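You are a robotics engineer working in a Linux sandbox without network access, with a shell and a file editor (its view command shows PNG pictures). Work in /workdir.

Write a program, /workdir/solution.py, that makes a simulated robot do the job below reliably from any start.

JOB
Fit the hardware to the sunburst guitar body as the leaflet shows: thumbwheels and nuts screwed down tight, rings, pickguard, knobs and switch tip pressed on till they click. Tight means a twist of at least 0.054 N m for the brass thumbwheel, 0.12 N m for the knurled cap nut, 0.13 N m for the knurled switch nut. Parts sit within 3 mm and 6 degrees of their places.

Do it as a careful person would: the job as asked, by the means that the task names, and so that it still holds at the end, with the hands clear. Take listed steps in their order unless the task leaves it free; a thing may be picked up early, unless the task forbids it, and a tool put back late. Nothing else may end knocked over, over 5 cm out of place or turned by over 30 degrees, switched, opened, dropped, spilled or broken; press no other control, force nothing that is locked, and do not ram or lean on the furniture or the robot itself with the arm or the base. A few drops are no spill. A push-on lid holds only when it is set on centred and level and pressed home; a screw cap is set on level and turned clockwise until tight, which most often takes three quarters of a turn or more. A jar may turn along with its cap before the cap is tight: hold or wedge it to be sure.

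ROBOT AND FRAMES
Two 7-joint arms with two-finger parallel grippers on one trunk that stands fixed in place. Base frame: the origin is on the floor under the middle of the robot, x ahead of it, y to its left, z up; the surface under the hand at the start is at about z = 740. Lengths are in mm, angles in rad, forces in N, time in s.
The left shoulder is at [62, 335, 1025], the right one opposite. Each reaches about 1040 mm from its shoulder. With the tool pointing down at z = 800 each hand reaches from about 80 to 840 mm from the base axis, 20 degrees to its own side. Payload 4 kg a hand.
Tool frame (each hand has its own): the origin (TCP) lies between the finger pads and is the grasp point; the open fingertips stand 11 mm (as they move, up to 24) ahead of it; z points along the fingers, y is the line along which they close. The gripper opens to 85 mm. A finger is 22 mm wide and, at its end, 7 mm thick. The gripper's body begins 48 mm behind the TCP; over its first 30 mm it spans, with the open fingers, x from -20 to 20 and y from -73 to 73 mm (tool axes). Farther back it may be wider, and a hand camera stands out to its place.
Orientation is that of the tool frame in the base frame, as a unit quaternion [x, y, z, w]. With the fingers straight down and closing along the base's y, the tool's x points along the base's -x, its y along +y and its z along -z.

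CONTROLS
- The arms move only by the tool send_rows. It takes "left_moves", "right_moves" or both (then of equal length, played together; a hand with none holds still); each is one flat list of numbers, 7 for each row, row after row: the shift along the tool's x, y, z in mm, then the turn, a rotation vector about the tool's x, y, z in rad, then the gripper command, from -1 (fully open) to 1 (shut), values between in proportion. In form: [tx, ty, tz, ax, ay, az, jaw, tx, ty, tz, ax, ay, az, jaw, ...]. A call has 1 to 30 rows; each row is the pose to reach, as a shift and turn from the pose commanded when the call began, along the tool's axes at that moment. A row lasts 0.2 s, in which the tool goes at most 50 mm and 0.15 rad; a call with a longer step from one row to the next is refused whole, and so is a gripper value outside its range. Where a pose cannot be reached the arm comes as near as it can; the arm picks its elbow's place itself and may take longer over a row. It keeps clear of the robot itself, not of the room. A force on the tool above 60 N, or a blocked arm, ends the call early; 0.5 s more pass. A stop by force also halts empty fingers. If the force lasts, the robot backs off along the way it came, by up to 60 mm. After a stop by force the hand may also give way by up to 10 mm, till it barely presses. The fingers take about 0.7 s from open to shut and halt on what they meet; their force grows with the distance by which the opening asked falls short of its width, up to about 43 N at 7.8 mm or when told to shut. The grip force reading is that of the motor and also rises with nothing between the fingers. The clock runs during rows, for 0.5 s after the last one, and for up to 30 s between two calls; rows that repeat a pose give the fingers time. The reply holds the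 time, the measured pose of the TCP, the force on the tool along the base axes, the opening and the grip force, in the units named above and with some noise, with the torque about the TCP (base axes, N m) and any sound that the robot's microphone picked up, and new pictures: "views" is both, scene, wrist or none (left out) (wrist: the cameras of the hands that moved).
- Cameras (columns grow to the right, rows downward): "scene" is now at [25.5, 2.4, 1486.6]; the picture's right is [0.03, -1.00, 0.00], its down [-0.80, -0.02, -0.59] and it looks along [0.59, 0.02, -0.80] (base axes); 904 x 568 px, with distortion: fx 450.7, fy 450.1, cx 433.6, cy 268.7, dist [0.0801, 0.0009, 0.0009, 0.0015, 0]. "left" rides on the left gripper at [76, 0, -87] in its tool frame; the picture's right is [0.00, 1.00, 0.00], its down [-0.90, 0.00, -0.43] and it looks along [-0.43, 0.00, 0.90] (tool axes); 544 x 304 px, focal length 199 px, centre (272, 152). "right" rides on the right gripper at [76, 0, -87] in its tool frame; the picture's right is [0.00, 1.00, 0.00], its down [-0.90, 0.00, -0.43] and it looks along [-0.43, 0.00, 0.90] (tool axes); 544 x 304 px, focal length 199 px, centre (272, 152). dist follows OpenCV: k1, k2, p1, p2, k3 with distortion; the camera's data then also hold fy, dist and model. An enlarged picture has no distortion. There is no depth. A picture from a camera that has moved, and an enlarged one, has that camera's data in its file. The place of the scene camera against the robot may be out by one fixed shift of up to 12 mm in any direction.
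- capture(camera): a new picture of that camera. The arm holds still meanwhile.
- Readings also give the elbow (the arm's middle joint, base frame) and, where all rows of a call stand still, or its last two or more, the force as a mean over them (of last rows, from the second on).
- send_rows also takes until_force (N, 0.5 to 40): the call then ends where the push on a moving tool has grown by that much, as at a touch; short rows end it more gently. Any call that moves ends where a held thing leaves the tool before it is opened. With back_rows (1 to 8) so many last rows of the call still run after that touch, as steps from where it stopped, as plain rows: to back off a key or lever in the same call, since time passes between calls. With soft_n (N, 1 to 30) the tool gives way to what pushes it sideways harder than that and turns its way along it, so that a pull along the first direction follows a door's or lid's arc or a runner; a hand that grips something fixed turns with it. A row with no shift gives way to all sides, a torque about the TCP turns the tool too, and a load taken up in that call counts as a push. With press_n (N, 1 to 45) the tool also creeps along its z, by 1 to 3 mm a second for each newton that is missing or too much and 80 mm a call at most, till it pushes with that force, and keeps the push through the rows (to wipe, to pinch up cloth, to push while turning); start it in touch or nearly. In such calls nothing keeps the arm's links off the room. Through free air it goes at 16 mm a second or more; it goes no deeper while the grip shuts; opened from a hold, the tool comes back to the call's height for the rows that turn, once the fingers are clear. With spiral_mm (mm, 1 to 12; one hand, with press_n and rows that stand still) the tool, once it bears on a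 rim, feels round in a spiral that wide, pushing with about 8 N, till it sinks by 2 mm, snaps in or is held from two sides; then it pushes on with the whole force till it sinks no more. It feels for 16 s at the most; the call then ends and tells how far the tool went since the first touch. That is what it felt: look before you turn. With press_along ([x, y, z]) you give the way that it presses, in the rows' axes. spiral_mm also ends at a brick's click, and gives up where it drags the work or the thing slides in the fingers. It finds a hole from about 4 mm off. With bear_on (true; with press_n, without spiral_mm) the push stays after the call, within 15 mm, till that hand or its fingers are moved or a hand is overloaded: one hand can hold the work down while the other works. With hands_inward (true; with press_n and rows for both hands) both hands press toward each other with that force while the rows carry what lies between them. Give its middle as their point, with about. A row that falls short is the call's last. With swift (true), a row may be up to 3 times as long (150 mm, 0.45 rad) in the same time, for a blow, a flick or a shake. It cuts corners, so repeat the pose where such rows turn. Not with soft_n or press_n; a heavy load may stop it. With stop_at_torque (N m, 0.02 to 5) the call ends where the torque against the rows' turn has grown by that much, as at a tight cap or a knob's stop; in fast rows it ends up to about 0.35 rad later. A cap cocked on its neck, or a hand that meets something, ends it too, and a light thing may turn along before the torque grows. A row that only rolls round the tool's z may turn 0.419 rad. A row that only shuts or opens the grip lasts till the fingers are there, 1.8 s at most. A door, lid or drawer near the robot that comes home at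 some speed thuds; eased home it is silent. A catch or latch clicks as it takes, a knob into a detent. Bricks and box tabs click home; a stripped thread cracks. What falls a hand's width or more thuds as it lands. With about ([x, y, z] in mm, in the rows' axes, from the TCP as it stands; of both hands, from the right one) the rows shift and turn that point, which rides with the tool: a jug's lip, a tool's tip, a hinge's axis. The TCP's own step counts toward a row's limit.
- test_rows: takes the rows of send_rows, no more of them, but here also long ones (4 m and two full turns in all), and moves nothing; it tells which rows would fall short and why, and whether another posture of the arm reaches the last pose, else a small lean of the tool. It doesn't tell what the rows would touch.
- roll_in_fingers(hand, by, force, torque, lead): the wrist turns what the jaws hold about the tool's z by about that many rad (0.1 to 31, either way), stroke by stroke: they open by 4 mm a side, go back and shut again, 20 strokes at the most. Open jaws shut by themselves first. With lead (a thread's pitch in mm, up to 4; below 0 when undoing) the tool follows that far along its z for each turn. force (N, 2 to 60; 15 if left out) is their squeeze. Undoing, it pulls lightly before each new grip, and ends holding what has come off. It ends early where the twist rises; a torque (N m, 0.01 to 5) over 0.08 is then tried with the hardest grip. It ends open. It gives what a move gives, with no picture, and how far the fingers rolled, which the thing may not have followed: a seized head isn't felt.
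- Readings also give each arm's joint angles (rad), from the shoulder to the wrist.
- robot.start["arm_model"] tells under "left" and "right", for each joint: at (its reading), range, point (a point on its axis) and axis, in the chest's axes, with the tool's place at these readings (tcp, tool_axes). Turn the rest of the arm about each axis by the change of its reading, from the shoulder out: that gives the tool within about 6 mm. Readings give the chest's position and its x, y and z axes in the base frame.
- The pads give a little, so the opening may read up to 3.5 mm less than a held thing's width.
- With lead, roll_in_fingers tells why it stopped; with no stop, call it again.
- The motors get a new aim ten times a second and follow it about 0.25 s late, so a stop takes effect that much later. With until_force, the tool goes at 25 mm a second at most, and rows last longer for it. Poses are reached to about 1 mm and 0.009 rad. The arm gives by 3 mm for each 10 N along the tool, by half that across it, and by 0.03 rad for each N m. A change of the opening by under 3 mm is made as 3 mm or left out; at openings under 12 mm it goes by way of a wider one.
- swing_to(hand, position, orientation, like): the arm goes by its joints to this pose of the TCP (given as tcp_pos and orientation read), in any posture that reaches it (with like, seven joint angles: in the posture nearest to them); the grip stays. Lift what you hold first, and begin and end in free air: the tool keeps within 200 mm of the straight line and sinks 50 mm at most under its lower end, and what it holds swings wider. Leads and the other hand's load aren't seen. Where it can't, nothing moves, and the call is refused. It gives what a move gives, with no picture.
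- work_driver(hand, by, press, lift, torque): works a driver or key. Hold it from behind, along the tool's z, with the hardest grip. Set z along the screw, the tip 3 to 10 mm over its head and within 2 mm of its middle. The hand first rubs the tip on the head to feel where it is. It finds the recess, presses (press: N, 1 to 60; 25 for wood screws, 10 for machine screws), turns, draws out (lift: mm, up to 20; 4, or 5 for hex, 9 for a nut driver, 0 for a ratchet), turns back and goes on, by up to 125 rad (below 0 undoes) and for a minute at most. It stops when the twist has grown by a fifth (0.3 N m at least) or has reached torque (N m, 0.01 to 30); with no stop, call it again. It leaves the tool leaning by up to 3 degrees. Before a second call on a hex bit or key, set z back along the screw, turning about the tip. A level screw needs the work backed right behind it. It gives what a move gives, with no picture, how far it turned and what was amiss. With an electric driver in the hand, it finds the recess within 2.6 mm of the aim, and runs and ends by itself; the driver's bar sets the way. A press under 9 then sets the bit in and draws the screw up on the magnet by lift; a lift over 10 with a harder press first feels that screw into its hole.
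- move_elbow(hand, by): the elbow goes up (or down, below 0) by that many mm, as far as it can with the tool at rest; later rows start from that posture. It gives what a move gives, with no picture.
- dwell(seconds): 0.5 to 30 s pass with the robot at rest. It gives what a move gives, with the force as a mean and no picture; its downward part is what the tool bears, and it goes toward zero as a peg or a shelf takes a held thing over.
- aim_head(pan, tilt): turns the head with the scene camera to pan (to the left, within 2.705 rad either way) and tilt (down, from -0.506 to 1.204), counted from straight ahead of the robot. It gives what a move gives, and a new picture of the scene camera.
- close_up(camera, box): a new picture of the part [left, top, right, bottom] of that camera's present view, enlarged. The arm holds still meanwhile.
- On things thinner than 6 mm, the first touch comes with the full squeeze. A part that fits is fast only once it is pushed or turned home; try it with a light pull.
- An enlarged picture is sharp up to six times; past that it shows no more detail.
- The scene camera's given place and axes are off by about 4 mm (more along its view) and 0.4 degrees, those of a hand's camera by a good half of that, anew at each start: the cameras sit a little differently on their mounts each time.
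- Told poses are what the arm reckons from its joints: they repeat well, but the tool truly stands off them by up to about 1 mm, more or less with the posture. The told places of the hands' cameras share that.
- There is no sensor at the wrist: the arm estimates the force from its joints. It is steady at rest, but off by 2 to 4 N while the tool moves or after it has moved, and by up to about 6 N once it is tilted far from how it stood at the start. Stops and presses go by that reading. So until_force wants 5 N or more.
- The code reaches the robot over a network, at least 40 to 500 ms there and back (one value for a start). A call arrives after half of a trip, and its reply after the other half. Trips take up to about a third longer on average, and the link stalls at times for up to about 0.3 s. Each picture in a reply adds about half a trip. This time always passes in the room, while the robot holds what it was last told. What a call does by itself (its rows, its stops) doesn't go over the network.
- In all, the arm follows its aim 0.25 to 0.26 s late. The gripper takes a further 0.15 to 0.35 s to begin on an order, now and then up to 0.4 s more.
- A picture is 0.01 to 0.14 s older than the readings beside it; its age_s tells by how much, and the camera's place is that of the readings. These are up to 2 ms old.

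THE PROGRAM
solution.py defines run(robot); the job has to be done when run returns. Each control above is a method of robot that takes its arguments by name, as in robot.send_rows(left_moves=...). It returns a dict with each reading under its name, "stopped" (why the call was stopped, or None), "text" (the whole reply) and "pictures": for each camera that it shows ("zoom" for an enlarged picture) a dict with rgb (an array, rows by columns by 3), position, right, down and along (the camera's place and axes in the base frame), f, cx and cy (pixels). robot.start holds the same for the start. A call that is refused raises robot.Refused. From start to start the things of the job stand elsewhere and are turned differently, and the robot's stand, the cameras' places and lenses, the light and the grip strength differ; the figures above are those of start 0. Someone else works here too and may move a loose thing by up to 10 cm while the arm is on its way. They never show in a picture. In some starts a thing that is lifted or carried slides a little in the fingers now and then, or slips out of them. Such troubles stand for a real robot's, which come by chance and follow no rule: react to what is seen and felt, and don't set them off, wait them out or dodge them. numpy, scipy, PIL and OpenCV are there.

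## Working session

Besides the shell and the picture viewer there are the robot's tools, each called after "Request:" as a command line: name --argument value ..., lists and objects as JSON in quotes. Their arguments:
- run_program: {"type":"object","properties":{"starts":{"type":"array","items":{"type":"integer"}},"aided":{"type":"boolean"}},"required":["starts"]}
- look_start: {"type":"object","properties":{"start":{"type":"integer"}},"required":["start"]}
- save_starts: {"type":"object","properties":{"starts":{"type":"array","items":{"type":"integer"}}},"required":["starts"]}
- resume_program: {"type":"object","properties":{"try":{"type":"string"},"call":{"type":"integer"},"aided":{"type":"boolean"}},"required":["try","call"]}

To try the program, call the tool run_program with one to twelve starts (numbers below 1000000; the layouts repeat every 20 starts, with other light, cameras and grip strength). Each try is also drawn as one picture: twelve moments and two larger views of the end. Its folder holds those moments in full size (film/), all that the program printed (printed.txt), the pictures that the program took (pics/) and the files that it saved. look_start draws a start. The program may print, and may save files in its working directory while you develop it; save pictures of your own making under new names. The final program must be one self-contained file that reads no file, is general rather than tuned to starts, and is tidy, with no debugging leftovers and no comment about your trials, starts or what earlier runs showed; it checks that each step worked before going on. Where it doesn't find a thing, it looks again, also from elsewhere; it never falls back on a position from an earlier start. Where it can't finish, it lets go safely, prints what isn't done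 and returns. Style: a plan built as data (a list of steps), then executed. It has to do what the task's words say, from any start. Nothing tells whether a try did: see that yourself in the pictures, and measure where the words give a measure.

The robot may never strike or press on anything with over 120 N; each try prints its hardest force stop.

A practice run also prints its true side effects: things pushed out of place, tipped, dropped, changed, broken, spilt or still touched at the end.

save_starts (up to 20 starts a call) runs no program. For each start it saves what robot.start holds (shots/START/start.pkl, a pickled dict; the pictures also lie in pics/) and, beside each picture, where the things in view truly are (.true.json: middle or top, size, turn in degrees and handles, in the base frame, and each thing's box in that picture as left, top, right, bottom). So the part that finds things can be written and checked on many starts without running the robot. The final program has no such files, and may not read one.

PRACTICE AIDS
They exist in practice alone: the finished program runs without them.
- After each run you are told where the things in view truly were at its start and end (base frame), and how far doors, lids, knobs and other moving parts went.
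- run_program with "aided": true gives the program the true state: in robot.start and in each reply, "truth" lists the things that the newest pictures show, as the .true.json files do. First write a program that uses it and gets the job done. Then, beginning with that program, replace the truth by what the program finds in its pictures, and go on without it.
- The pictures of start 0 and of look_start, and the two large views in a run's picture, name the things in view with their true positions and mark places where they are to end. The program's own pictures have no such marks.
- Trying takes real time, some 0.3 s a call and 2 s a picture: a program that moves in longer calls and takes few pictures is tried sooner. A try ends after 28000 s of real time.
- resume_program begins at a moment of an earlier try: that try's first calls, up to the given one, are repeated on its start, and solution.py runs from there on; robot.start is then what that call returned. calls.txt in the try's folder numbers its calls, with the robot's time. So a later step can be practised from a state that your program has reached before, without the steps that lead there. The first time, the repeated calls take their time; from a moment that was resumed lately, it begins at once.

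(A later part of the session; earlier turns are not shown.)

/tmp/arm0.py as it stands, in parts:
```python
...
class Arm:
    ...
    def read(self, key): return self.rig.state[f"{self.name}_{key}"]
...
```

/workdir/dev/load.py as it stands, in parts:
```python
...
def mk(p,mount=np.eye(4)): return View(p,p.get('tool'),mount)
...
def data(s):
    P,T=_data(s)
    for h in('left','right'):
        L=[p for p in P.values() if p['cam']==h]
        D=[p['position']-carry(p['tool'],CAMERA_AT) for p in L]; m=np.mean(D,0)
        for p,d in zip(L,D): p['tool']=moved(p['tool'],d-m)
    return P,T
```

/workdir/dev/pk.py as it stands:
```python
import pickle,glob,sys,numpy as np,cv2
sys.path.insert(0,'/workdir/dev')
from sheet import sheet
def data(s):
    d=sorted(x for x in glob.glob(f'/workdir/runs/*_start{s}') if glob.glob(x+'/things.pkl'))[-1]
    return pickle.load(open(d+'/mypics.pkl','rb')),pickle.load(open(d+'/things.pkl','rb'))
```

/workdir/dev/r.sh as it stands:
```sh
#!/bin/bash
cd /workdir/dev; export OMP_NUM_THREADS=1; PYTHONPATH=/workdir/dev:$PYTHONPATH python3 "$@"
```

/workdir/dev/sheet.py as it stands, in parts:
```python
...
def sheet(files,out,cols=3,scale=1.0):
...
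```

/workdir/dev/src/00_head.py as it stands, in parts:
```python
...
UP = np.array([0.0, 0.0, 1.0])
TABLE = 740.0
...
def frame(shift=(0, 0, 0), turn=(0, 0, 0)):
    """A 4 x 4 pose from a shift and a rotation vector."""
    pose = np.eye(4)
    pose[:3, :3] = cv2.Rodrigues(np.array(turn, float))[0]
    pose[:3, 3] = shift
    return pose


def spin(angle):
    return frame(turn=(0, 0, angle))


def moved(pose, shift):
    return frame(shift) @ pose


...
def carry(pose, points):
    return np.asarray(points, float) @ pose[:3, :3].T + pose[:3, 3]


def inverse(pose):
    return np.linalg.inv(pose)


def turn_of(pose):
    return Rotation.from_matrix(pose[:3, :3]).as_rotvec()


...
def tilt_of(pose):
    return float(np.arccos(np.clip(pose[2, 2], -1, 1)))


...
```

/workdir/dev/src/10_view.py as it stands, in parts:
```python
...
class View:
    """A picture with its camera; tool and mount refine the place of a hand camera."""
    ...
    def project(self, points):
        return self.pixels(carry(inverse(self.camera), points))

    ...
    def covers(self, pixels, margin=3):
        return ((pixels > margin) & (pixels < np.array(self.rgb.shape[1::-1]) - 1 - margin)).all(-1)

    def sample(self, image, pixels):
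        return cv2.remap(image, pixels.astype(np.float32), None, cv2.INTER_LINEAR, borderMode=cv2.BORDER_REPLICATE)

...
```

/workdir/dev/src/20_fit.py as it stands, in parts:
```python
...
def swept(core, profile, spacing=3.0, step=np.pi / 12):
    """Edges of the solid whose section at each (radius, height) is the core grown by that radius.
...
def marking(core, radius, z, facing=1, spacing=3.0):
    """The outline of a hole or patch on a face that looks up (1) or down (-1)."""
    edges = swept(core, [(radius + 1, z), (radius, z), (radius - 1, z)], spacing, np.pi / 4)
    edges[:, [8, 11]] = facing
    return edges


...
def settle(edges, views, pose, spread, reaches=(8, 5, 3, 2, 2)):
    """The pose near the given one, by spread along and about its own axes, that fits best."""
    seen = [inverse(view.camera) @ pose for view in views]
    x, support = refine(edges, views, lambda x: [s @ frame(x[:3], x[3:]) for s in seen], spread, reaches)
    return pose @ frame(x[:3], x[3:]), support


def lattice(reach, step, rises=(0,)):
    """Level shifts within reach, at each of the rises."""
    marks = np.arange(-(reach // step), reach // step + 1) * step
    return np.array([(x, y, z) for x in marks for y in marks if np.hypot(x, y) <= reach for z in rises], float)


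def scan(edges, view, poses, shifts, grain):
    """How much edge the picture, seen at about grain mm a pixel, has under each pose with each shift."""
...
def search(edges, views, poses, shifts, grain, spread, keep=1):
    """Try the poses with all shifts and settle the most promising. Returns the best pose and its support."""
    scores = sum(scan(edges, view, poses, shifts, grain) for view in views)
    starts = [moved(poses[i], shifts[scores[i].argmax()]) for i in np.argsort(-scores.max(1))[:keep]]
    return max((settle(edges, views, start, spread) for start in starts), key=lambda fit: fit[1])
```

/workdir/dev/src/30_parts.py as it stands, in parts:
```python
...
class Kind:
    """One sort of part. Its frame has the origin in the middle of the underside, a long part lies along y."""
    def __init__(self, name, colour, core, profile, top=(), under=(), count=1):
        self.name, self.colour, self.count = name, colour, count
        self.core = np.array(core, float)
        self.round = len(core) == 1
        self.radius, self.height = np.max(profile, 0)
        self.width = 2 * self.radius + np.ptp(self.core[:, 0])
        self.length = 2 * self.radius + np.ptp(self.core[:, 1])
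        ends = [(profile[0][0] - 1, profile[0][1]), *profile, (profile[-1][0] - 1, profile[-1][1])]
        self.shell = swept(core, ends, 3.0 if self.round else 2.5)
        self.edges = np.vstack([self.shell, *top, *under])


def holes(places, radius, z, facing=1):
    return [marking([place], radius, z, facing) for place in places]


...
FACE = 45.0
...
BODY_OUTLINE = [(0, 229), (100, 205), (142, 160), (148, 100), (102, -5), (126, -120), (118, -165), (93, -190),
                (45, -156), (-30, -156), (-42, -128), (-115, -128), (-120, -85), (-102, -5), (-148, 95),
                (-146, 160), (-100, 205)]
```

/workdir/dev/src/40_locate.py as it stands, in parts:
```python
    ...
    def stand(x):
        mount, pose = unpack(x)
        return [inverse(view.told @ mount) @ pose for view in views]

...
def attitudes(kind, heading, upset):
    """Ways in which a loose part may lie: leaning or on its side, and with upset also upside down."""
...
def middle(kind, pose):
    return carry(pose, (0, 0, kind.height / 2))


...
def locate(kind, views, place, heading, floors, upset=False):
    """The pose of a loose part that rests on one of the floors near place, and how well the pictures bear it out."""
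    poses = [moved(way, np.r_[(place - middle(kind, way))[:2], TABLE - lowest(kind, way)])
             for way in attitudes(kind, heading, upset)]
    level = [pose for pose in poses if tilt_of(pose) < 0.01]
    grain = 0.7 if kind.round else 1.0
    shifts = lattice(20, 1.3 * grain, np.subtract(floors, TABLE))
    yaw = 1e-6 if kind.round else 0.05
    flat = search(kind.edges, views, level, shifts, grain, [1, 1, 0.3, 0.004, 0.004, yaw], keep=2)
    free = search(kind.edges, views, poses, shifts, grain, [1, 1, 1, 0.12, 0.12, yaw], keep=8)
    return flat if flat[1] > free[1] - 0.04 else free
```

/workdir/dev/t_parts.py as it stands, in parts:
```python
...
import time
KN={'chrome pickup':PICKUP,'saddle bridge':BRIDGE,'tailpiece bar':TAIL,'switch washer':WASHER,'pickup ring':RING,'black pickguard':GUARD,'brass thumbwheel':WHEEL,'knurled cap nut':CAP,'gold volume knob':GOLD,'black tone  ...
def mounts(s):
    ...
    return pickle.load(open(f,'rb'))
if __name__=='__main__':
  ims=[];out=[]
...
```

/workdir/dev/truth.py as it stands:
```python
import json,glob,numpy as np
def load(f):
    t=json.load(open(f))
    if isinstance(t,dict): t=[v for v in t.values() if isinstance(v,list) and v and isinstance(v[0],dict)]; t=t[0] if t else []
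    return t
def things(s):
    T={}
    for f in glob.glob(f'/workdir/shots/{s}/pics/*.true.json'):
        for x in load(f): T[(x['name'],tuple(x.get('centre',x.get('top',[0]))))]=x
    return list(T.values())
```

View /tmp/s.png

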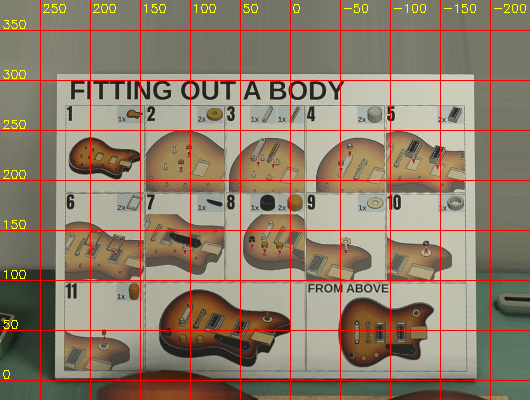

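```bash
cd /workdir/dev; python3 - <<'E'
import re
p='src/30_parts.py'; s=open(p).read()
s=s.replace('''        self.edges = np.vstack([self.shell, *top, *under])
''','''        self.edges = np.vstack([self.shell, *top, *under])

    def footprint(self, pose):
        """The part's outline as seen from above."""
        return cv2.convexHull(carry(pose, self.shell[:, :3])[:, :2].astype(np.float32))[:, 0]
''')
open(p,'w').write(s)
E
cat > src/50_survey.py <<'E'


# ---------------------------------------------------------------- the bench
# A chart is a raster over the bench in the body's frame. Its rows run along x, its columns along y.

GRAIN = 1.5
CHART = np.dstack(np.meshgrid(np.arange(-300, 420, GRAIN), np.arange(-780, 660, GRAIN), indexing="ij"))


def area(near, far, right, left):
    return [(near, right), (far, right), (far, left), (near, left)]


BENCH = area(-198, 331, -620, 549)
MAT = area(-163, 164, -210, 260)
BOARDS = [area(-153, 167, 280, 470), area(-153, 167, -410, -230)]
LEAFLET = area(182, 420, -184, 234)
TRAY = area(32, 331, -780, -520)
CLOTH = area(-250, -10, -780, -565)
WALL = area(340, 420, -780, 660)
PEG_RISE = 7.0


def patch(outline, grow=0.0):
    """The cells of a chart that an outline covers when it is grown by so many mm."""
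    cells = np.zeros(CHART.shape[:2], np.uint8)
    corners = [np.round((outline - CHART[0, 0])[:, ::-1] / GRAIN * 16).astype(np.int32)]
    cv2.fillPoly(cells, corners, 1, shift=4)
    cv2.polylines(cells, corners, True, 1, max(1, round(2 * grow / GRAIN)), shift=4)
    return cells > 0


def read_chart(chart, points):
    cells = np.clip((points[..., :2] - CHART[0, 0]) / GRAIN + 0.5, 0, np.subtract(chart.shape, 1)).astype(int)
    return chart[cells[..., 0], cells[..., 1]]


def relief_of(blocks, grow=0.0):
    """The chart of heights over the table top that the furniture and the (outline, height) blocks make."""
    relief = np.zeros(CHART.shape[:2], np.float32)
    slope = np.clip(3.1 * (CHART[..., 0] - LEAFLET[0][0] + 3 * grow), 0, 300)
    for outline, height, margin in [(MAT, 2, 1), (BOARDS[0], 8, 1), (BOARDS[1], 8, 1), (BODY_OUTLINE, FACE, 2),
                                    (CLOTH, 30, 1), (TRAY, 130, 1), (LEAFLET, slope, 3), (WALL, 900, 3),
                                    *((*block, 1) for block in blocks)]:
        relief = np.maximum(relief, patch(outline, margin * grow) * np.float32(height))
    return relief


FURNITURE = relief_of([])


# ---------------------------------------------------------------- finding things with the scene camera

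def tints(view, stand, height):
    """Charts of redness, blueness and lightness, as a picture shows the level at that height over stand."""
    pixels = view.project(carry(stand, np.dstack([CHART, np.full(CHART.shape[:2], height)])))
    red, green, blue = np.log(view.sample(view.rgb, pixels) + np.float32(8)).transpose(2, 0, 1)
    return np.dstack([red - green, blue - green, (red + green + blue) / 3]), view.covers(pixels, 0)


def stencil(outline, band, hole=None):
    """Weights that average over an outline, and weights that average over a band round it and over its hole."""
    inner = patch(outline) if hole is None else patch(outline) & ~patch(hole)
    outer = patch(outline, band) & ~cv2.dilate(inner.astype(np.uint8), np.ones((3, 3))).astype(bool)
    reach = int((np.abs(outline).max() + band) / GRAIN) + 2
    window = tuple(slice(int(i) - reach, int(i) + reach + 1) for i in np.round(-CHART[0, 0] / GRAIN))
    return [(cells[window] / cells.sum()).astype(np.float32) for cells in (inner, outer)]


def best_match(inside, outside, stencils):
    """The score, place and stencil number at which inside is high within the stencil and outside low round it."""
    matches = []
    for number, (inner, outer) in enumerate(stencils):
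        score = cv2.filter2D(inside, -1, inner) - cv2.filter2D(outside, -1, outer)
        matches.append((score.max(), number, np.unravel_index(score.argmax(), score.shape)))
    score, number, cell = max(matches)
    return score, CHART[cell], number


def spot_body(view):
    """A rough pose of the body: it lies on its cork mat, the one large warm patch on the table."""
    ahead = frame((500, 0, TABLE))
    redness = tints(view, ahead, 10)[0][..., 0]
    warm = np.clip((redness - np.median(redness)) / 0.3, 0, 1)
    headings = np.radians(np.arange(-12, 13, 3))
    mat = np.c_[MAT, np.zeros(4)]
    _, place, number = best_match(warm, warm, [stencil(carry(spin(a), mat)[:, :2], 18) for a in headings])
    return ahead @ frame((*place, 0), (0, 0, headings[number]))


def colour_charts(views, stand):
    """For each colour of the hardware, and for any thing at all, how much each cell of the bench looks like it."""
    table, boards = (patch(BENCH) & (FURNITURE == level) for level in (0, 8))
    charts = []
    for view, half in zip(views, (CHART[..., 1] > 0, CHART[..., 1] <= 0)):
        tint, seen = tints(view, stand, 12)
        green, blue = (np.median(tint[cells & half & seen], 0) for cells in (table, boards))
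        charts.append((tint - (green + blue) / 2) * half[..., None])
    red, blue, light = sum(charts).transpose(2, 0, 1)

    def over(chart, low, high):
        return np.clip((chart - low) / (high - low), 0, 1)

    bare = over(red, 0.12, 0.06) * (table | boards)
    light = light - cv2.blur(light * bare, (61, 61)) / (cv2.blur(bare, (61, 61)) + 1e-3)
    tinted = over(red, 0.06, 0.15)
    gold = tinted * over(blue, -0.3, -0.55)
    dark = np.maximum(over(light, -0.55, -1.0), tinted * over(light, -0.15, -0.45) * over(blue, -0.3, -0.15))
    pale = np.maximum(tinted * over(light, -0.4, -0.1), over(light, 0.25, 0.5)) * over(blue, -0.38, -0.22)
    return {"gold": gold, "amber": gold * over(red, 0.35, 0.6), "dark": dark, "pale": pale,
            "mixed": np.maximum(gold, pale), "any": np.max([tinted, dark, pale], 0)}
E
cat > /tmp/a.py <<'E'
from load import *
B=pickle.load(open('/tmp/B.pkl','rb')); ims=[]
for s in (1,4,16):
    P,T=data(s); C=colour_charts([View(P['sl']),View(P['sr'])],B[s])
    f=lambda c:(c[::-1,::-1]*255).astype('u1')[40:440,50:900]
    ims.append((str(s),np.dstack([f(C['dark']),f(C['pale']),f(C['gold'])]))); ims.append((str(s),np.dstack([f(C['any']*(1-C['amber']))]*2+[f(C['any'])])))
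sheet(ims,'/tmp/s.png',2,1)
E
./r.sh /tmp/a.py
```

```text
(no output)
```

View /tmp/s.png

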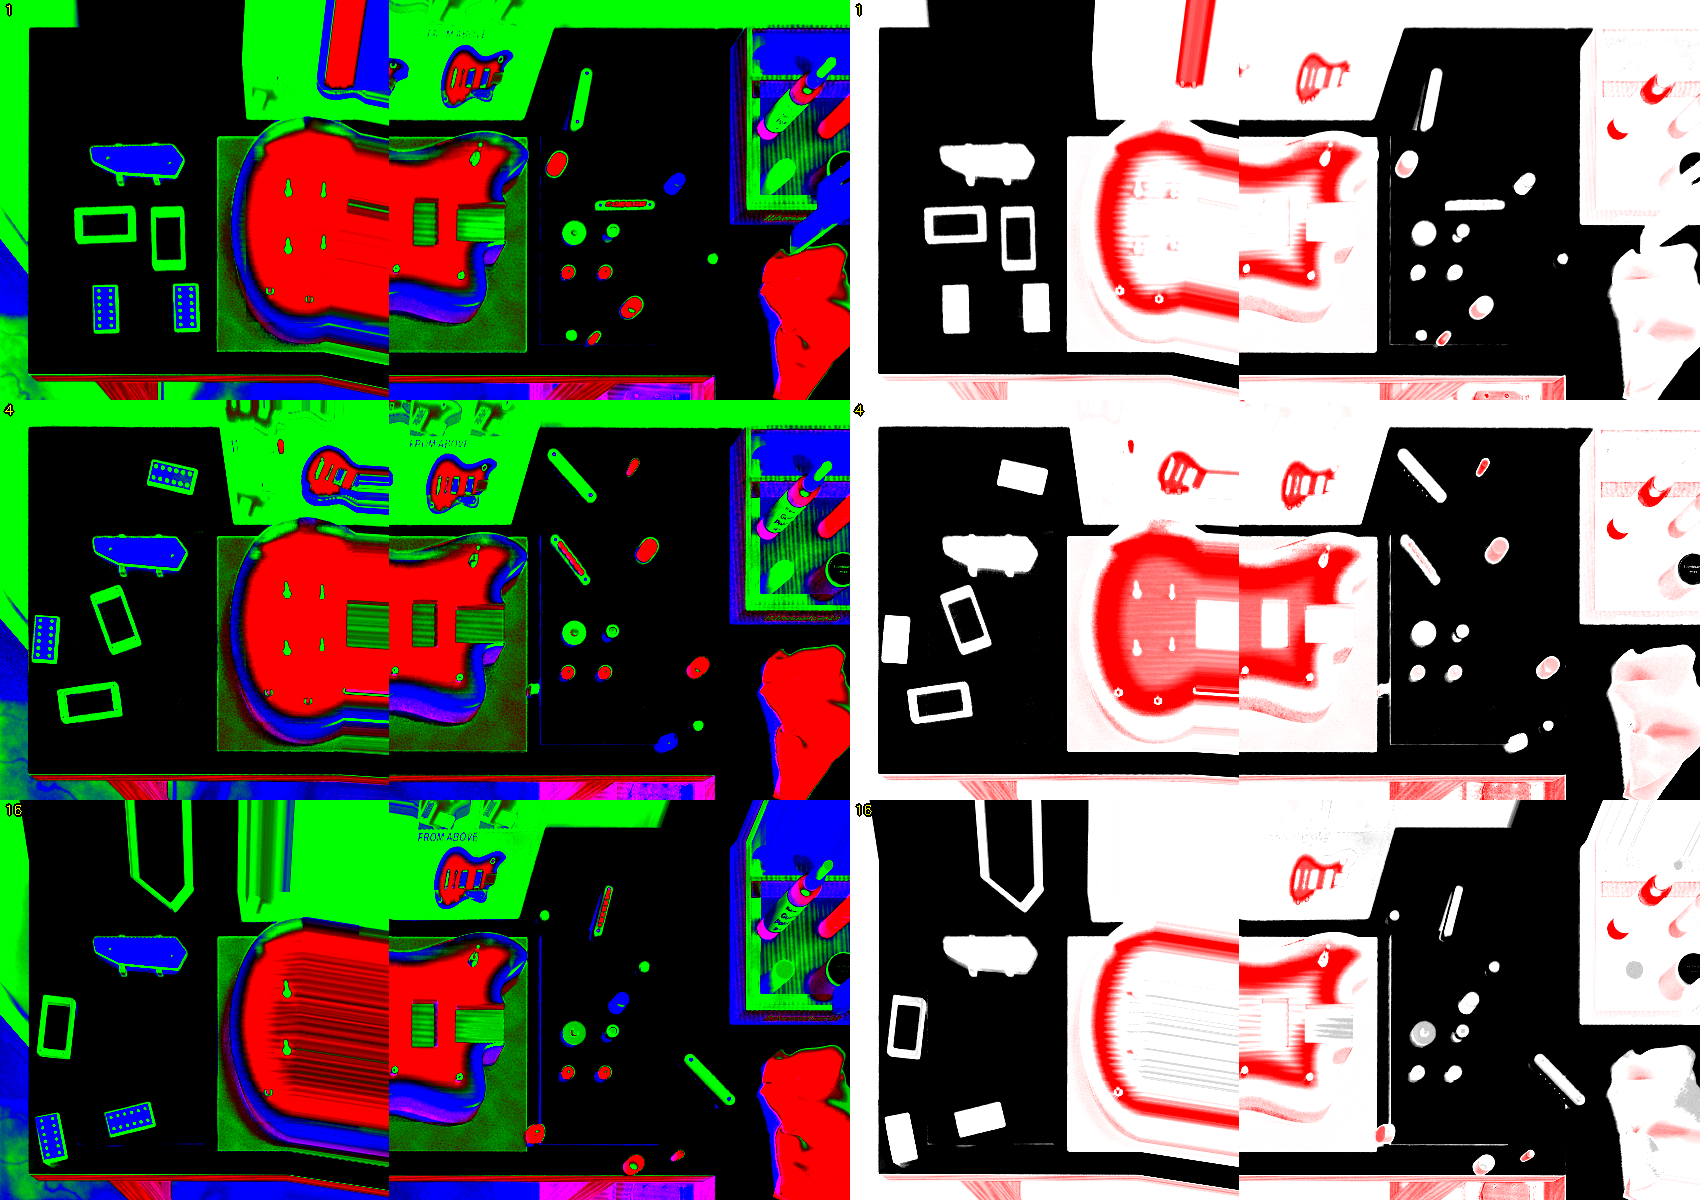

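```bash
cd /workdir/dev; python3 - <<'E'
p='src/50_survey.py'; s=open(p).read()
s=s[:s.index('def colour_charts')]+'''def ramp(chart, low, high):
    return np.clip((chart - low) / (high - low), 0, 1)


def evened(views, stand, height):
    """The tints of the left and the right picture in one chart, relative to the bare table and boards."""
    chart = 0
    for view, half in zip(views, (CHART[..., 1] > 0, CHART[..., 1] <= 0)):
        tint, seen = tints(view, stand, height)
        green, blue = (np.median(tint[patch(BENCH) & (FURNITURE == level) & half & seen], 0) for level in (0, 8))
        chart = chart + (tint - (green + blue) / 2) * half[..., None]
    return chart


def colour_charts(views, stand):
    """How much each cell looks like a thing of any colour or of each colour, and where large things fill it."""
    tint = evened(views, stand, 12)
    red, blue, light = tint.transpose(2, 0, 1)
    bare = ramp(red, 0.12, 0.06) * patch(BENCH)
    light = light - cv2.blur(light * bare, (61, 61)) / (cv2.blur(bare, (61, 61)) + 1e-3)
    cork = np.median(tint[(FURNITURE == 2) & (CHART[..., 0] < 0)], 0)
    off_cork = np.linalg.norm((cv2.blur(tint, (3, 3)) - cork) * [1, 1, 0.15], axis=2)
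    tinted = ramp(red, 0.06, 0.15)
    gold = tinted * ramp(blue, -0.3, -0.55)
    dark = np.maximum(ramp(light, -0.55, -1.0), tinted * ramp(light, -0.15, -0.45) * ramp(blue, -0.3, -0.15))
    pale = np.maximum(tinted * ramp(light, -0.4, -0.1), ramp(light, 0.25, 0.5)) * ramp(blue, -0.38, -0.22)
    thing = np.max([tinted, dark, pale], 0) * np.maximum(ramp(off_cork, 0.12, 0.24), ~patch(MAT, 6))
    large = (thing > 0.5) | ~patch(BENCH, 10) | (FURNITURE > 40)
    large = cv2.morphologyEx(large.astype(np.uint8), cv2.MORPH_OPEN, cv2.getStructuringElement(2, (41, 41)))
    colours = {"gold": gold, "amber": gold * ramp(red, 0.35, 0.6), "dark": dark, "pale": pale,
               "mixed": np.maximum(gold, pale)}
    return thing, colours, cv2.dilate(large, np.ones((3, 3))) > 0


def spot_parts(views, bare_views, stand, kinds, taken):
    """Rough level poses, in the body's frame, of one loose part for each of the kinds, outside the taken outlines.

    On the body itself, whatever has changed since the bare views may be a part.
    """
    thing, colours, large = colour_charts(views, stand)
    face = patch(BODY_OUTLINE)
    change = cv2.blur(evened(views, stand, FACE + 5) - evened(bare_views, stand, FACE + 5), (3, 3))
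    thing = np.where(face, ramp(np.linalg.norm(change, axis=2), 0.2, 0.4), thing * ~large)
    camera = carry(inverse(stand), views[0].camera[:3, 3])
    for outline in taken:
        thing = thing * ~patch(outline, 12)
    found = []
    for kind in kinds:
        headings = [0] if kind.round else np.radians(np.arange(0, 360 if kind is GUARD else 180, 7.5))
        outlines = [kind.footprint(spin(heading)) for heading in headings]
        stencils = [stencil(outline, 7, 0.8 * outline if kind is RING else None) for outline in outlines]
        inside = thing * (0.4 + 0.6 * np.maximum(colours[kind.colour], face))
        outside = 0.6 * thing + 0.15 * (large & ~face)
        _, place, number = best_match(inside.astype(np.float32), outside.astype(np.float32), stencils)
        thing = thing * ~patch(outlines[number] + place, 4)
        floor = min(read_chart(FURNITURE, place), FACE)
        sight = np.r_[place, FACE + 5 if floor == FACE else 12] - camera
        place = camera + sight * (floor + 0.75 * kind.height - camera[2]) / sight[2]
        found.append(frame((*place[:2], floor), (0, 0, headings[number])))
    return found
'''
open(p,'w').write(s)
E
cat > t_scene.py <<'E'
from load import *
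from truth import things
import time
from t_parts import KN
KN=dict(KN); KN['amber switch tip']=TIP
ORDER=[k for k in(GUARD,RING,PICKUP,TAIL,BRIDGE,WASHER,GOLD,BLACK,WHEEL,NUT,CAP,TIP) for _ in range(k.count)]
def undist(p):
    K=np.array([[p['f'],0,p['cx']-.5],[0,p['fy'],p['cy']-.5],[0,0,1]]); K2=K.copy(); K2[1,1]=p['f']
    q=dict(p); q['rgb']=cv2.undistort(p['rgb'],K,np.array(p['dist']),None,K2); return q
def report(s,found,T,body):
    bad=[]; E=[]
    for k,p in zip(ORDER,found):
        c=[t for t in T if KN.get(t['name']) is k]
        if not c: continue
        w=carry(body,p[:3,3]); d=min(np.linalg.norm(w[:2]-t['centre'][:2]) for t in c)
        if d>14:
            near=min(T,key=lambda t:np.linalg.norm(w[:2]-np.array(t.get('centre',[0,0]))[:2])); bad.append('%s@%s%s'%(k.name,np.round(p[:2,3]).astype(int),'='+near['name'][-10:] if np.linalg.norm(w[:2]-near['centre'][:2])<16 else ''))
        else: E.append(d)
    print(s,'max err %.0f'%max(E),bad)
def draw(views,stand,found):
    thing,col,large=colour_charts(views,stand); o=[v.sample(v.rgb,v.project(carry(stand,np.dstack([CHART,12+0*thing])))) for v in views]
    im=np.where((CHART[...,1]>0)[...,None],o[0],o[1])[:,:,::-1].copy(); im[large]//=2
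    for k,p in zip(ORDER,found):
        c=((k.footprint(p)-CHART[0,0])/GRAIN)[:,::-1]; cv2.polylines(im,[c.astype(np.int32)],True,(0,0,255))
    im=im[::-1,::-1].copy()
    for k,p in zip(ORDER,found):
        if k.round: c=(CHART[-1,-1]-p[:2,3])/GRAIN; cv2.putText(im,k.name.split()[-1][:3] if k is not CAP else 'cap',(int(c[1])+8,int(c[0])),0,.35,(0,255,255))
    return im[40:440,50:900]
if __name__=='__main__':
  ims=[]
  for s in map(int,sys.argv[1].split(',')):
    T=things(s); w=[t for t in T if t['name']=='switch washer'][0]; body=frame(np.array(w['centre'])-[2,-276,16])
    p=undist(pickle.load(open(f'/workdir/shots/{s}/start.pkl','rb'))['pictures']['scene']); v=View(p); t0=time.time()
    b=spot_body(v); e=b[:3,3]-body[:3,3]
    st,sup=search(BODY_EDGES,[v],[moved(b,r*UP)@spin(t) for r in(-12,0,12) for t in(-.03,0,.03)],lattice(30,1.5),1.5,[3,3,6,.007,.007,.01],keep=3)
    print('body',e,turn_of(b)[2].round(2),st[:3,3]-body[:3,3],round(sup,2),end=' ')
    if np.linalg.norm(st[:2,3]-b[:2,3])>22 or sup<.4: st=b
    found=spot_parts([v,v],[v,v],st,ORDER,[]); report(s,found,T,body); ims.append((str(s),draw([v,v],st,found)))
  print(time.time()-t0); sheet(ims,'/tmp/s.png',2,1)
E
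./r.sh t_scene.py 0,1,2,3,4,5,6,7,8,9,10,11,12,13,14,15,16,17,18,19
```

```text
Traceback (most recent call last):
  File "/workdir/dev/t_scene.py", line 34, in <module>
    b=spot_body(v); e=b[:3,3]-body[:3,3]
  File "/workdir/dev/src/50_survey.py", line 87, in spot_body
    _, place, number = best_match(warm, warm, [stencil(carry(spin(a), mat)[:, :2], 18) for a in headings])
                       ~~~~~~~~~~^^^^^^^^^^^^^^^^^^^^^^^^^^^^^^^^^^^^^^^^^^^^^^^^^^^^^^^^^^^^^^^^^^^^^^^^^
  File "/workdir/dev/src/50_survey.py", line 74, in best_match
    score = cv2.filter2D(inside, -1, inner) - cv2.filter2D(outside, -1, outer)
            ~~~~~~~~~~~~^^^^^^^^^^^^^^^^^^^
cv2.error: OpenCV(4.12.0) /io/opencv/modules/imgproc/src/filter.dispatch.cpp:1528: error: (-215:Assertion failed) !_kernel.empty() in function 'filter2D'
```

```bash
cd /workdir/dev; sed -i 's/np.arange(-300, 420, GRAIN)/np.arange(-330, 420, GRAIN)/' src/50_survey.py; ./r.sh t_scene.py 0,1,2,3,4,5,6,7,8,9,10,11,12,13,14,15,16,17,18,19
```

```text
Still running in the background as job /tmp/bash_jobs.1000/f9227f7f056b (pid 2908).
```

```bash
cat /tmp/bash_jobs.1000/f9227f7f056b/stdout; kill -- -$(cat /tmp/bash_jobs.1000/f9227f7f056b/pid); cd /workdir/dev; cat > /tmp/a.py <<'E'
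from load import *
import time
a=np.random.rand(500,960).astype('f4')
for n in (21,51,111,401):
    k=np.random.rand(n,n).astype('f4'); t=time.time(); cv2.filter2D(a,-1,k); t1=time.time(); cv2.matchTemplate(a,k,cv2.TM_CCORR); print(n,t1-t,time.time()-t1)
t=time.time(); cv2.morphologyEx((a>.1).astype(np.uint8), cv2.MORPH_OPEN, cv2.getStructuringElement(2, (41, 41))); print(time.time()-t)
E
./r.sh /tmp/a.py
```

```text
21 0.17165470123291016 0.0263979434967041
51 0.20804381370544434 0.011400699615478516
111 0.10565996170043945 0.01678299903869629
401 0.15027451515197754 0.06636667251586914
0.05035996437072754
```

```bash
cd /workdir/dev; python3 - <<'E'
p='src/50_survey.py'; s=open(p).read()
a=s.index('    matches = []\n'); b=s.index('    score, number, cell = max(matches)')
s=s[:a]+'''    matches = []
    for number, weights in enumerate(stencils):
        within, around = (cv2.matchTemplate(np.pad(chart.astype(np.float32), len(w) // 2), w, cv2.TM_CCORR)
                          for chart, w in zip((inside, outside), weights))
        score = within - around
        matches.append((score.max(), number, np.unravel_index(score.argmax(), score.shape)))
'''+s[b:]
s=s.replace("best_match(inside.astype(np.float32), outside.astype(np.float32), stencils)","best_match(inside, outside, stencils)")
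open(p,'w').write(s)
E
(timeout 500 ./r.sh -u t_scene.py 0,1,2,3,4,5,6,7,8,9 > /tmp/o1 2>&1 &  timeout 500 ./r.sh -u t_scene.py 10,11,12,13,14,15,16,17,18,19 >/tmp/o2 2>&1; wait); cat /tmp/o1 /tmp/o2 | cut -c1-330
```

```text
body [-8.  3.  0.] 0.0 [ -0.75  -3.27 -13.01] 0.74 0 max err 9 ['pickup@[ 239 -400]']
body [-13.5   6.5   0. ] 0.0 [ -7.57   0.02 -10.59] 0.7 1 max err 13 ['pickguard@[ 203 -383]', 'pickup@[113 403]', 'tailpiece@[  42 -352]=dle bridge', 'bridge@[ 209 -293]=lpiece bar', 'gold knob@[ -59 -263]=thumbwheel', 'gold knob@[ -59 -318]=thumbwheel', 'thumbwheel@[ -98 -370]=olume knob', 'thumbwheel@[-115 -353]=olume knob', 
body [-14.5   2.5   0. ] -0.05 [ -5.89  -0.69 -11.89] 0.73 2 max err 11 ['pickup@[ 237 -351]', 'bridge@[ 226 -302]=dle bridge', 'gold knob@[ -52 -263]=thumbwheel', 'black knob@[ 190 -343]', 'thumbwheel@[ 190 -218]', 'cap nut@[254 304]']
body [-9.  2.  0.] 0.0 [ -5.72  -1.09 -10.54] 0.75 3 max err 9 ['gold knob@[ -55 -263]=thumbwheel', 'thumbwheel@[-105 -397]']
body [-8.5 -4.5  0. ] 0.0 [ -0.46  -0.85 -13.85] 0.71 4 max err 13 ['pickguard@[134 368]= pickguard', 'pickup@[ 197 -377]', 'pickup@[  4 511]', 'gold knob@[ -60 -317]=thumbwheel', 'thumbwheel@[ 261 -376]', 'cap nut@[231 299]']
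body [-10.   -8.5   0. ] 0.0 [ -5.51  -6.35 -10.71] 0.71 5 max err 13 ['pickguard@[132 368]= pickguard', 'pickup@[  5 500]', 'black knob@[ -58 -318]=thumbwheel', 'thumbwheel@[-168 -284]', 'cap nut@[ 99 396]']
body [-10.  -3.   0.] 0.0 [-7.41 -3.84 -0.15] 0.71 6 max err 13 ['pickguard@[134 367]', 'pickup@[-133  408]=ome pickup', 'pickup@[-47 269]=ome pickup', 'black knob@[104 247]']
body [-11.  -7.   0.] 0.0 [-4.47 -1.09 -7.94] 0.73 7 max err 10 ['pickguard@[ 162 -280]', 'pickup@[-152  487]', 'pickup@[207 412]', 'cap nut@[188 265]']
body [-8.5  0.   0. ] 0.0 [ -1.68  -7.43 -11.74] 0.69 8 max err 11 ['pickguard@[ 247 -366]', 'pickup@[-81 470]', 'gold knob@[ -57 -264]=thumbwheel', 'black knob@[ 160 -491]', 'thumbwheel@[ 178 -464]=olume knob', 'cap nut@[104 397]']
body [-15.5  11.5   0. ] 0.0 [-10.56   6.79  -9.96] 0.73 9 max err 14 []
15.392333269119263
body [-9. -4.  0.] 0.0 [-11.52  -3.05   3.03] 0.74 10 max err 13 ['thumbwheel@[  47 -356]']
body [-13.5   0.5   0. ] 0.0 [ -9.94   7.35 -11.9 ] 0.73 11 max err 11 ['pickup@[-149  497]=ome pickup', 'gold knob@[ -55 -263]=thumbwheel', 'thumbwheel@[ 149 -261]']
body [-0.5  0.   0. ] 0.0 [-1.31 -3.88 -0.61] 0.71 12 max err 11 ['pickup@[-57 501]=ome pickup', 'gold knob@[ -54 -262]=thumbwheel', 'thumbwheel@[-184  -97]=olume knob']
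body [-7.5 -3.   0. ] 0.0 [-3.28  1.23 -9.81] 0.74 13 max err 14 ['pickup@[245 300]']
body [ 1.5 -1.   0. ] 0.0 [ 5.7   1.99 -8.5 ] 0.69 14 max err 11 ['pickguard@[217 389]', 'pickup ring@[102 491]', 'black knob@[ 303 -490]', 'cap nut@[184 416]']
body [-11.  -1.   0.] 0.0 [-4.81  3.46 -9.64] 0.67 15 max err 10 ['pickguard@[ 108 -390]=ed cap nut', 'pickup ring@[  -9 -468]=lpiece bar', 'pickup@[ 51 304]', 'tailpiece@[ 176 -257]=dle bridge', 'bridge@[ -97 -436]', 'gold knob@[ -55 -317]=thumbwheel', 'gold knob@[ -55 -262]=thumbwheel', 'black knob@[ 135 -460]', 'thumbwheel@[-
body [ -5.5 -13.5   0. ] 0.0 [-5.86 -9.66  1.53] 0.68 16 max err 10 ['pickguard@[267 418]', 'pickup ring@[-144  455]', 'pickup@[123 401]', 'gold knob@[ -54 -264]=thumbwheel', 'thumbwheel@[-171 -438]', 'cap nut@[ 98 397]']
body [-23.  -3.   0.] 0.0 [-12.19   2.76 -13.27] 0.64 17 max err 10 ['pickguard@[146 398]', 'pickup ring@[ 64 493]', 'pickup ring@[  88 -437]', 'pickup@[-128  430]', 'pickup@[-38 453]', 'tailpiece@[ -16 -278]', 'bridge@[  35 -228]=dle bridge', 'switch washer@[  14 -339]=switch nut', 'black knob@[ 181 -488]', 'thumbwheel@[ -47 -3
body [-13.   5.   0.] 0.0 [-11.84   6.03  -2.62] 0.72 18 max err 13 ['black knob@[262 288]', 'cap nut@[291 285]']
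body [ -8.5 -14.5   0. ] 0.0 [-6.73 -7.3  -2.59] 0.69 19 max err 13 ['pickguard@[132 367]= pickguard', 'black knob@[ 217 -475]', 'cap nut@[ 98 393]']
16.122745513916016
```

```bash
cd /workdir/dev; cat > /tmp/a.py <<'E'
from load import *
from t_parts import mounts
ims=[]
for s in (3,4):
    P,T=data(s); M=mounts(s); V=[mk(P[f'cal_right_{k}'],M['right']) for k in range(3)]
    b,sup=search(BODY_EDGES,V,[frame(T['off']+[553,0,740])],lattice(12,1),0.8,[2,2,.1,.001,.001,.01])
    for p in CAVITIES:
        r=[]
        for d in np.arange(4,24,1.):
            e=marking(np.add(box(33.45,17.57),p),2,FACE-d,spacing=1.5); sc=0
            for v in V:
                c=carry(inverse(b),v.camera[:3,3]); vis=e[((e[:,:2]-p)*(c[:2]-p)).sum(1)<0]
                sc+=scan(vis,v,[b],np.zeros((1,3)),0.3)[0,0]
            r.append(sc)
        print(s,p,np.round(r,2))
    if s==3:
      for v in V: ims.append(('',over(v,np.vstack([BODY_EDGES,marking(np.add(box(26,38),(0,-150)),2,FACE)]),b,1.0)))
P,T=data(4); M=mounts(4)
k=[k for k in P if 'thing' in P[k] and P[k]['thing']['tilt']==90]; V=[mk(P[i],M['right']) for i in k]; t=P[k[0]]['thing']; print(t)
ways=[w for w in attitudes(CAP,0,False) if abs(tilt_of(w)-np.pi/2)<.01]
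poses=[moved(w,np.array(t['centre'])-middle(CAP,w)) for w in ways]
pose,sup=search(CAP.edges,V,poses,lattice(3,.7,(-1,0,1)),.5,[1,1,1,.12,.12,1e-6],keep=12); print(sup,pose[:3,2],middle(CAP,pose))
for v in V: ims.append(('',over(v,CAP.edges,pose,3)[304:608,544:1088]))
ims.append(('',cv2.resize(V[0].rgb[:,:,::-1],None,fx=3,fy=3,interpolation=2)[304:608,544:1088]))
sheet(ims,'/tmp/s.png',3,1)
E
./r.sh /tmp/a.py
```

```text
3 (0, 46.9) [1.12 1.03 0.98 0.96 0.94 1.02 1.26 1.36 1.16 0.85 0.67 0.62 0.59 0.58 0.56 0.55 0.54 0.55 0.59 0.62]
3 (0, -46.9) [1.21 1.11 1.07 1.03 0.99 1.08 1.31 1.44 1.32 1.14 1.07 1.09 1.13 1.14 1.09 0.99 0.86 0.73 0.63 0.56]
4 (0, 46.9) [1.23 1.2  1.2  1.19 1.16 1.21 1.38 1.45 1.26 1.   0.87 0.81 0.74 0.68 0.65 0.63 0.63 0.66 0.69 0.7 ]
4 (0, -46.9) [1.1  1.02 0.96 0.91 0.9  0.99 1.18 1.29 1.2  1.06 1.   1.02 1.08 1.11 1.09 1.02 0.91 0.78 0.67 0.57]
{'name': 'knurled cap nut', 'centre': [480.0, -317.0, 748.0], 'size': [16.0, 16.0, 12.0], 'yaw': 2.0, 'tilt': 90, 'foot_top_z': [737.0, 758.0]}
0.44182009423396407 [ 0.03 -1.   -0.04] [ 478.24 -316.75  746.78]
```

View /tmp/s.png

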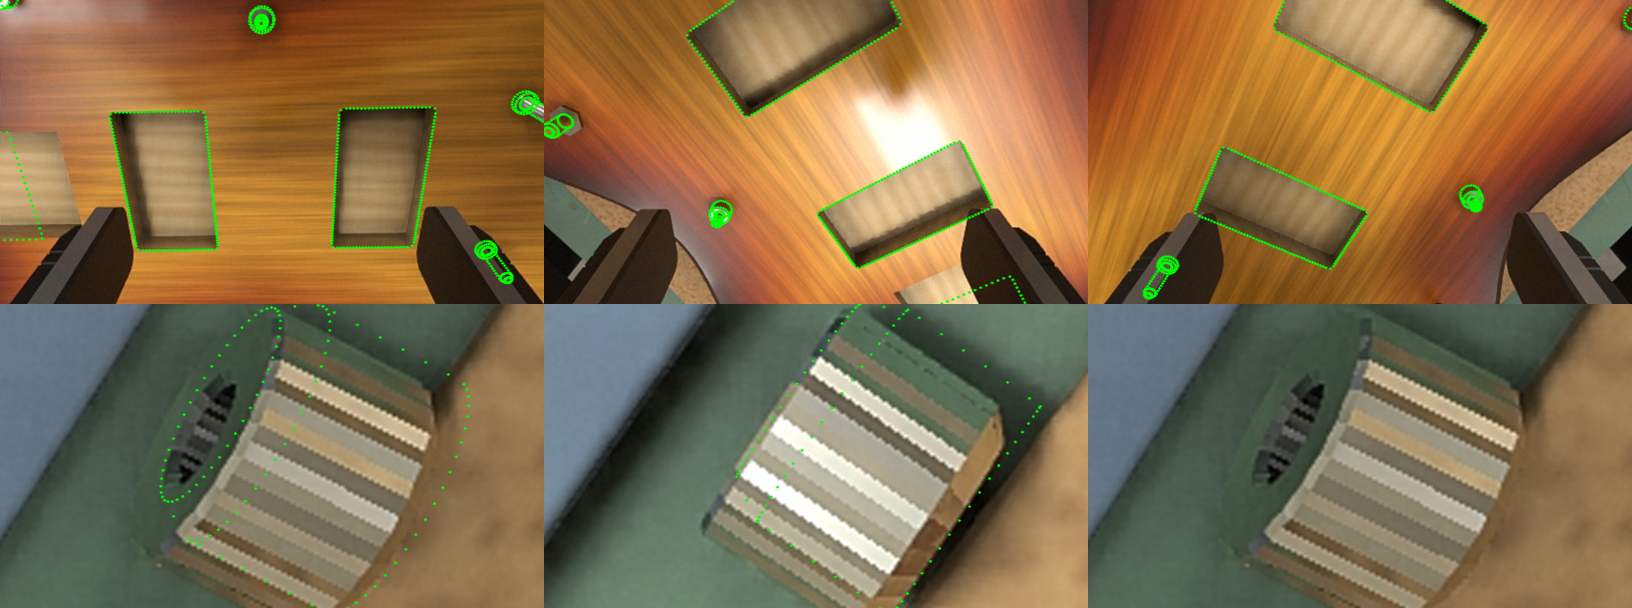

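```bash
cd /workdir/dev; cat > /tmp/a.py <<'E'
from load import *
from t_parts import mounts
def flutes(radius, low, high, count):
    a,z=(g.ravel() for g in np.meshgrid(np.arange(count)*2*np.pi/count,np.linspace(low,high,5)[1:-1]))
    out=np.c_[np.cos(a),np.sin(a),0*a]
    return np.c_[radius*out+z[:,None]*UP,0*out+UP,out,out,0*a]
def bore(r,z,f): return swept(POINT,[(r+1,z),(r,z),(r-1,z)] if f>0 else [(r-1,z),(r,z),(r+1,z)])
prof=[(7.8, 0), (7.8, 9.55), (6.39, 12)]; prof2=[(7.3,0),(7.8, 0.5), (7.8, 9.55), (6.39, 12)]
K={'old':CAP,'hole':Kind('c','p',POINT,prof,under=[bore(3.4,0,-1)]),'hole+fl':Kind('c','p',POINT,prof,[flutes(7.8,0,9.55,24)],[bore(3.4,0,-1)]),'ch+hole+fl':Kind('c','p',POINT,prof2,[flutes(7.8,0,9.55,24)],[bore(3.4,0,-1)])}
ims=[]
for s in (4,3,16):
  P,T=data(s); M=mounts(s)
  for k in P:
    if 'thing' in P[k] and k.endswith('_0') and 'cap' in P[k]['thing']['name']:
      t=P[k]['thing']; V=[mk(P[k[:-1]+i],M['right']) for i in '01']; out=[]
      for nm,kind in K.items():
        pose,sup=locate(kind,V,np.array(t['centre'])+[5,-4,2],0,(740,748)); out.append('%s %.2f %s'%(nm,sup,pose[:3,2].round(1)))
        if t['tilt']==90:
            p0=frame(turn=(-np.pi/2,0,0)); p0=moved(p0,np.array(t['centre'])-middle(kind,p0))
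            p1,s1=search(kind.edges,V,[p0],lattice(3,.7,(-1,0,1)),.5,[1,1,1,.12,.12,1e-6]); out[-1]+=' true %.2f'%s1
            ims+=[(nm,over(v,kind.edges,q,2)[150:450,400:720]) for q in(pose,p1) for v in V]
      print(s,t['tilt'],' | '.join(out))
sheet(ims[4:],'/tmp/s.png',4,1)
E
./r.sh /tmp/a.py
```

```text
4 90 old 0.42 [ 0.2 -0.1  1. ] true 0.42 | hole 0.48 [-0.1  1.   0.3] true 0.49 | hole+fl 0.49 [ 0. -1.  0.] true 0.41 | ch+hole+fl 0.54 [-0.  1. -0.] true 0.54
4 0 old 0.57 [ 0. -0.  1.] | hole 0.57 [ 0. -0.  1.] | hole+fl 0.49 [ 0. -0.  1.] | ch+hole+fl 0.47 [ 0. -0.  1.]
3 0 old 0.57 [ 0. -0.  1.] | hole 0.57 [ 0. -0.  1.] | hole+fl 0.50 [ 0. -0.  1.] | ch+hole+fl 0.47 [0. 0. 1.]
3 0 old 0.54 [ 0. -0.  1.] | hole 0.54 [ 0. -0.  1.] | hole+fl 0.47 [ 0. -0.  1.] | ch+hole+fl 0.46 [ 0. -0.  1.]
16 0 old 0.49 [0.1 0.1 1. ] | hole 0.49 [0.1 0.1 1. ] | hole+fl 0.40 [ 0. -0.  1.] | ch+hole+fl 0.42 [-0.1  0.   1. ]
16 0 old 0.51 [0.1 0.1 1. ] | hole 0.51 [0.1 0.1 1. ] | hole+fl 0.43 [ 0. -0.  1.] | ch+hole+fl 0.46 [-0.3  0.   0.9]
```

View /tmp/s.png

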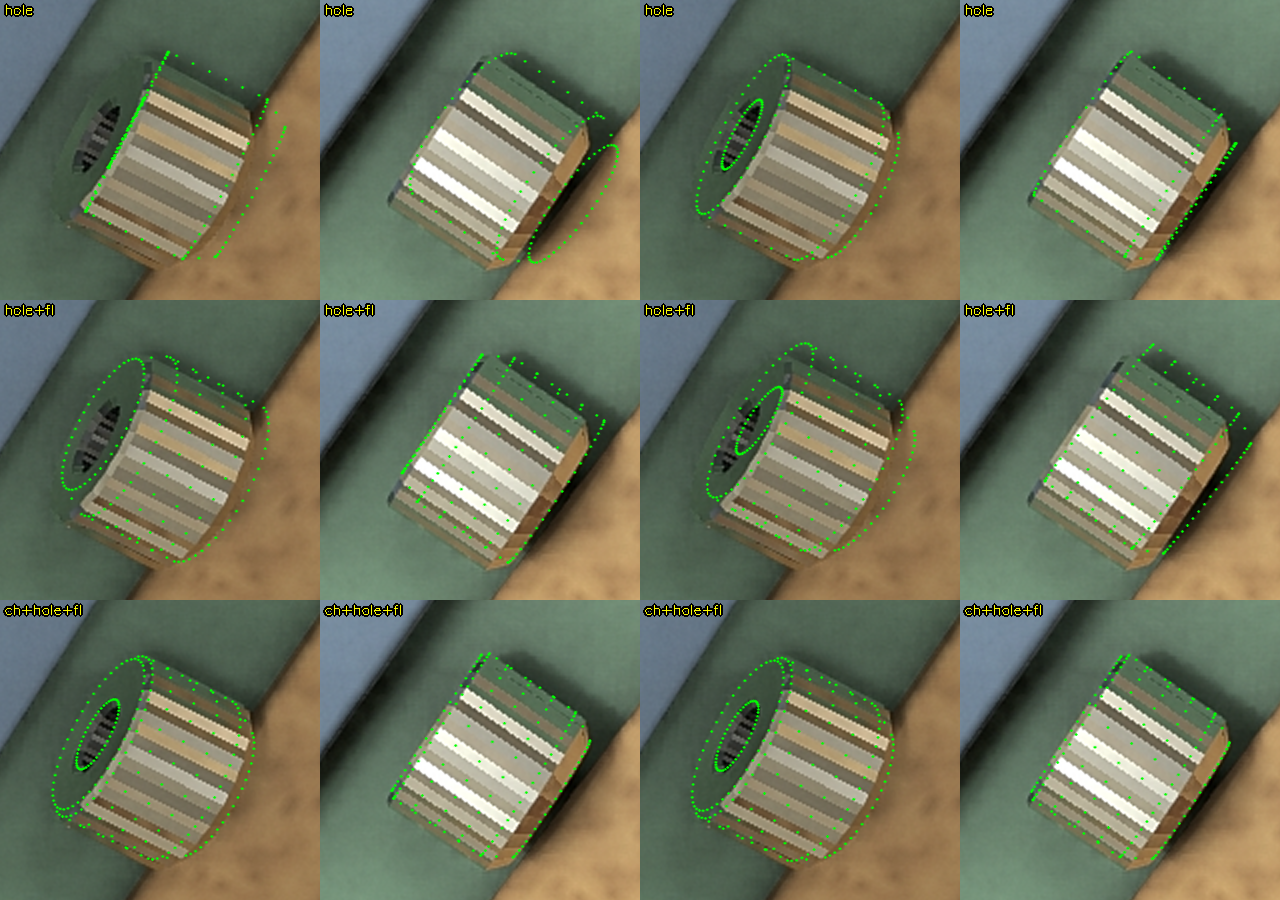

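```bash
cd /workdir/dev; cat > tune.py <<'E'
from load import *
from t_parts import mounts,KN
def bore(r,z,f): return swept(POINT,[(r+1,z),(r,z),(r-1,z)] if f>0 else [(r-1,z),(r,z),(r+1,z)])
def cap(x): return Kind('c','p',POINT,[(x[0]-x[1],0),(x[0],x[2]),(x[0],x[3]),(x[4],12)],under=[bore(x[5],0,-1)])
def guard(x): return Kind('g','d',x[:12].reshape(6,2),[(x[12],0),(x[12],3)],[np.c_[bore(x[13],3,1)[:,:2]+h,bore(x[13],3,1)[:,2:]] for h in GUARD_HOLES])
def bridge(x):
    S=[swept(np.add(box(x[5],x[6]),(x[9],y)),[(0,x[3]),(.5,x[3]),(.5,x[8]),(0,x[8])]) for y in np.linspace(-x[7],x[7],6)]
    return Kind('b','m',[(0,-x[0]),(0,x[0])],[(x[1],0),(x[1],x[2]),(x[4],x[3])],[np.c_[bore(x[10],x[3],1)[:,:2]+h,bore(x[10],x[3],1)[:,2:]] for h in [(0,-37),(0,37)]]+S)
J={'cap':(cap,[7.8,.5,.5,9.55,6.39,3.4]),'guard':(guard,[19,-49,19,68,3,65,-11.5,34,-18.5,-49,.5,-61,5,2.3]),'bridge':(bridge,[38,6.5,8.5,9,5.9,2,3.8,26,13.5,0,2.8])}
for nm in sys.argv[1:]:
    f,x=J[nm]; x=np.array(x,float); D=[]
    for s in (4,3,16):
        P,T=data(s); M=mounts(s)
        for k in P:
            if 'thing' in P[k] and k.endswith('_0') and nm in P[k]['thing']['name']:
                t=P[k]['thing']; V=[mk(P[k[:-1]+i],M[P[k]['cam']]) for i in '01']
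                D.append([V,locate(f(x),V,np.array(t['centre']),np.radians(t['yaw']+(90 if nm=='guard' else 0)),(740,748,755.5))[0],3 if t['tilt']==90 else 1])
    def ev(x):
        k=f(x); R=[settle(k.edges,V,p,[1,1,1,.02,.02,1e-6 if k.round else .02],(3,2)) for V,p,w in D]
        return np.average([r[1] for r in R],weights=[d[2] for d in D]),R
    best,R=ev(x); print(nm,best,[round(r[1],2) for r in R])
    for step in (.6,.3,.3,.15,.08):
        for i in range(len(x)):
            for sg in (1,-1):
                while True:
                    y=x.copy(); y[i]+=sg*step; sc,R=ev(y)
                    if sc<=best+2e-4 or y[i]*x[i]<0: break
                    x,best=y,sc
                    for d,r in zip(D,R): d[1]=r[0]
    print(nm,best,[round(r[1],2) for r in ev(x)[1]],x.round(2).tolist())
E
(timeout 550 ./r.sh -u tune.py cap bridge > /tmp/o1 2>&1 &  timeout 550 ./r.sh -u tune.py guard >/tmp/o2 2>&1; wait); cat /tmp/o1 /tmp/o2
```

```text
cap 0.5135143502377039 [0.49, 0.61, 0.57, 0.54, 0.44, 0.49]
cap 0.5561752889237565 [0.51, 0.67, 0.64, 0.62, 0.47, 0.51] [7.8, 1.1, 0.5, 8.95, 6.47, 0.02]
bridge 0.7008996083247618 [0.71, 0.68, 0.72]
bridge 0.7913771899484057 [0.82, 0.8, 0.75] [38.22, 5.9, 9.1, 9.0, 5.9, 2.15, 3.43, 25.55, 13.2, 0.15, 2.72]
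guard 0.7630922814675115 [0.82, 0.77, 0.7]
guard 0.847253914974031 [0.85, 0.83, 0.86] [18.78, -48.62, 18.7, 67.7, 5.1, 65.0, -11.65, 33.7, -19.25, -50.2, 0.2, -61.15, 5.0, 2.3]
```

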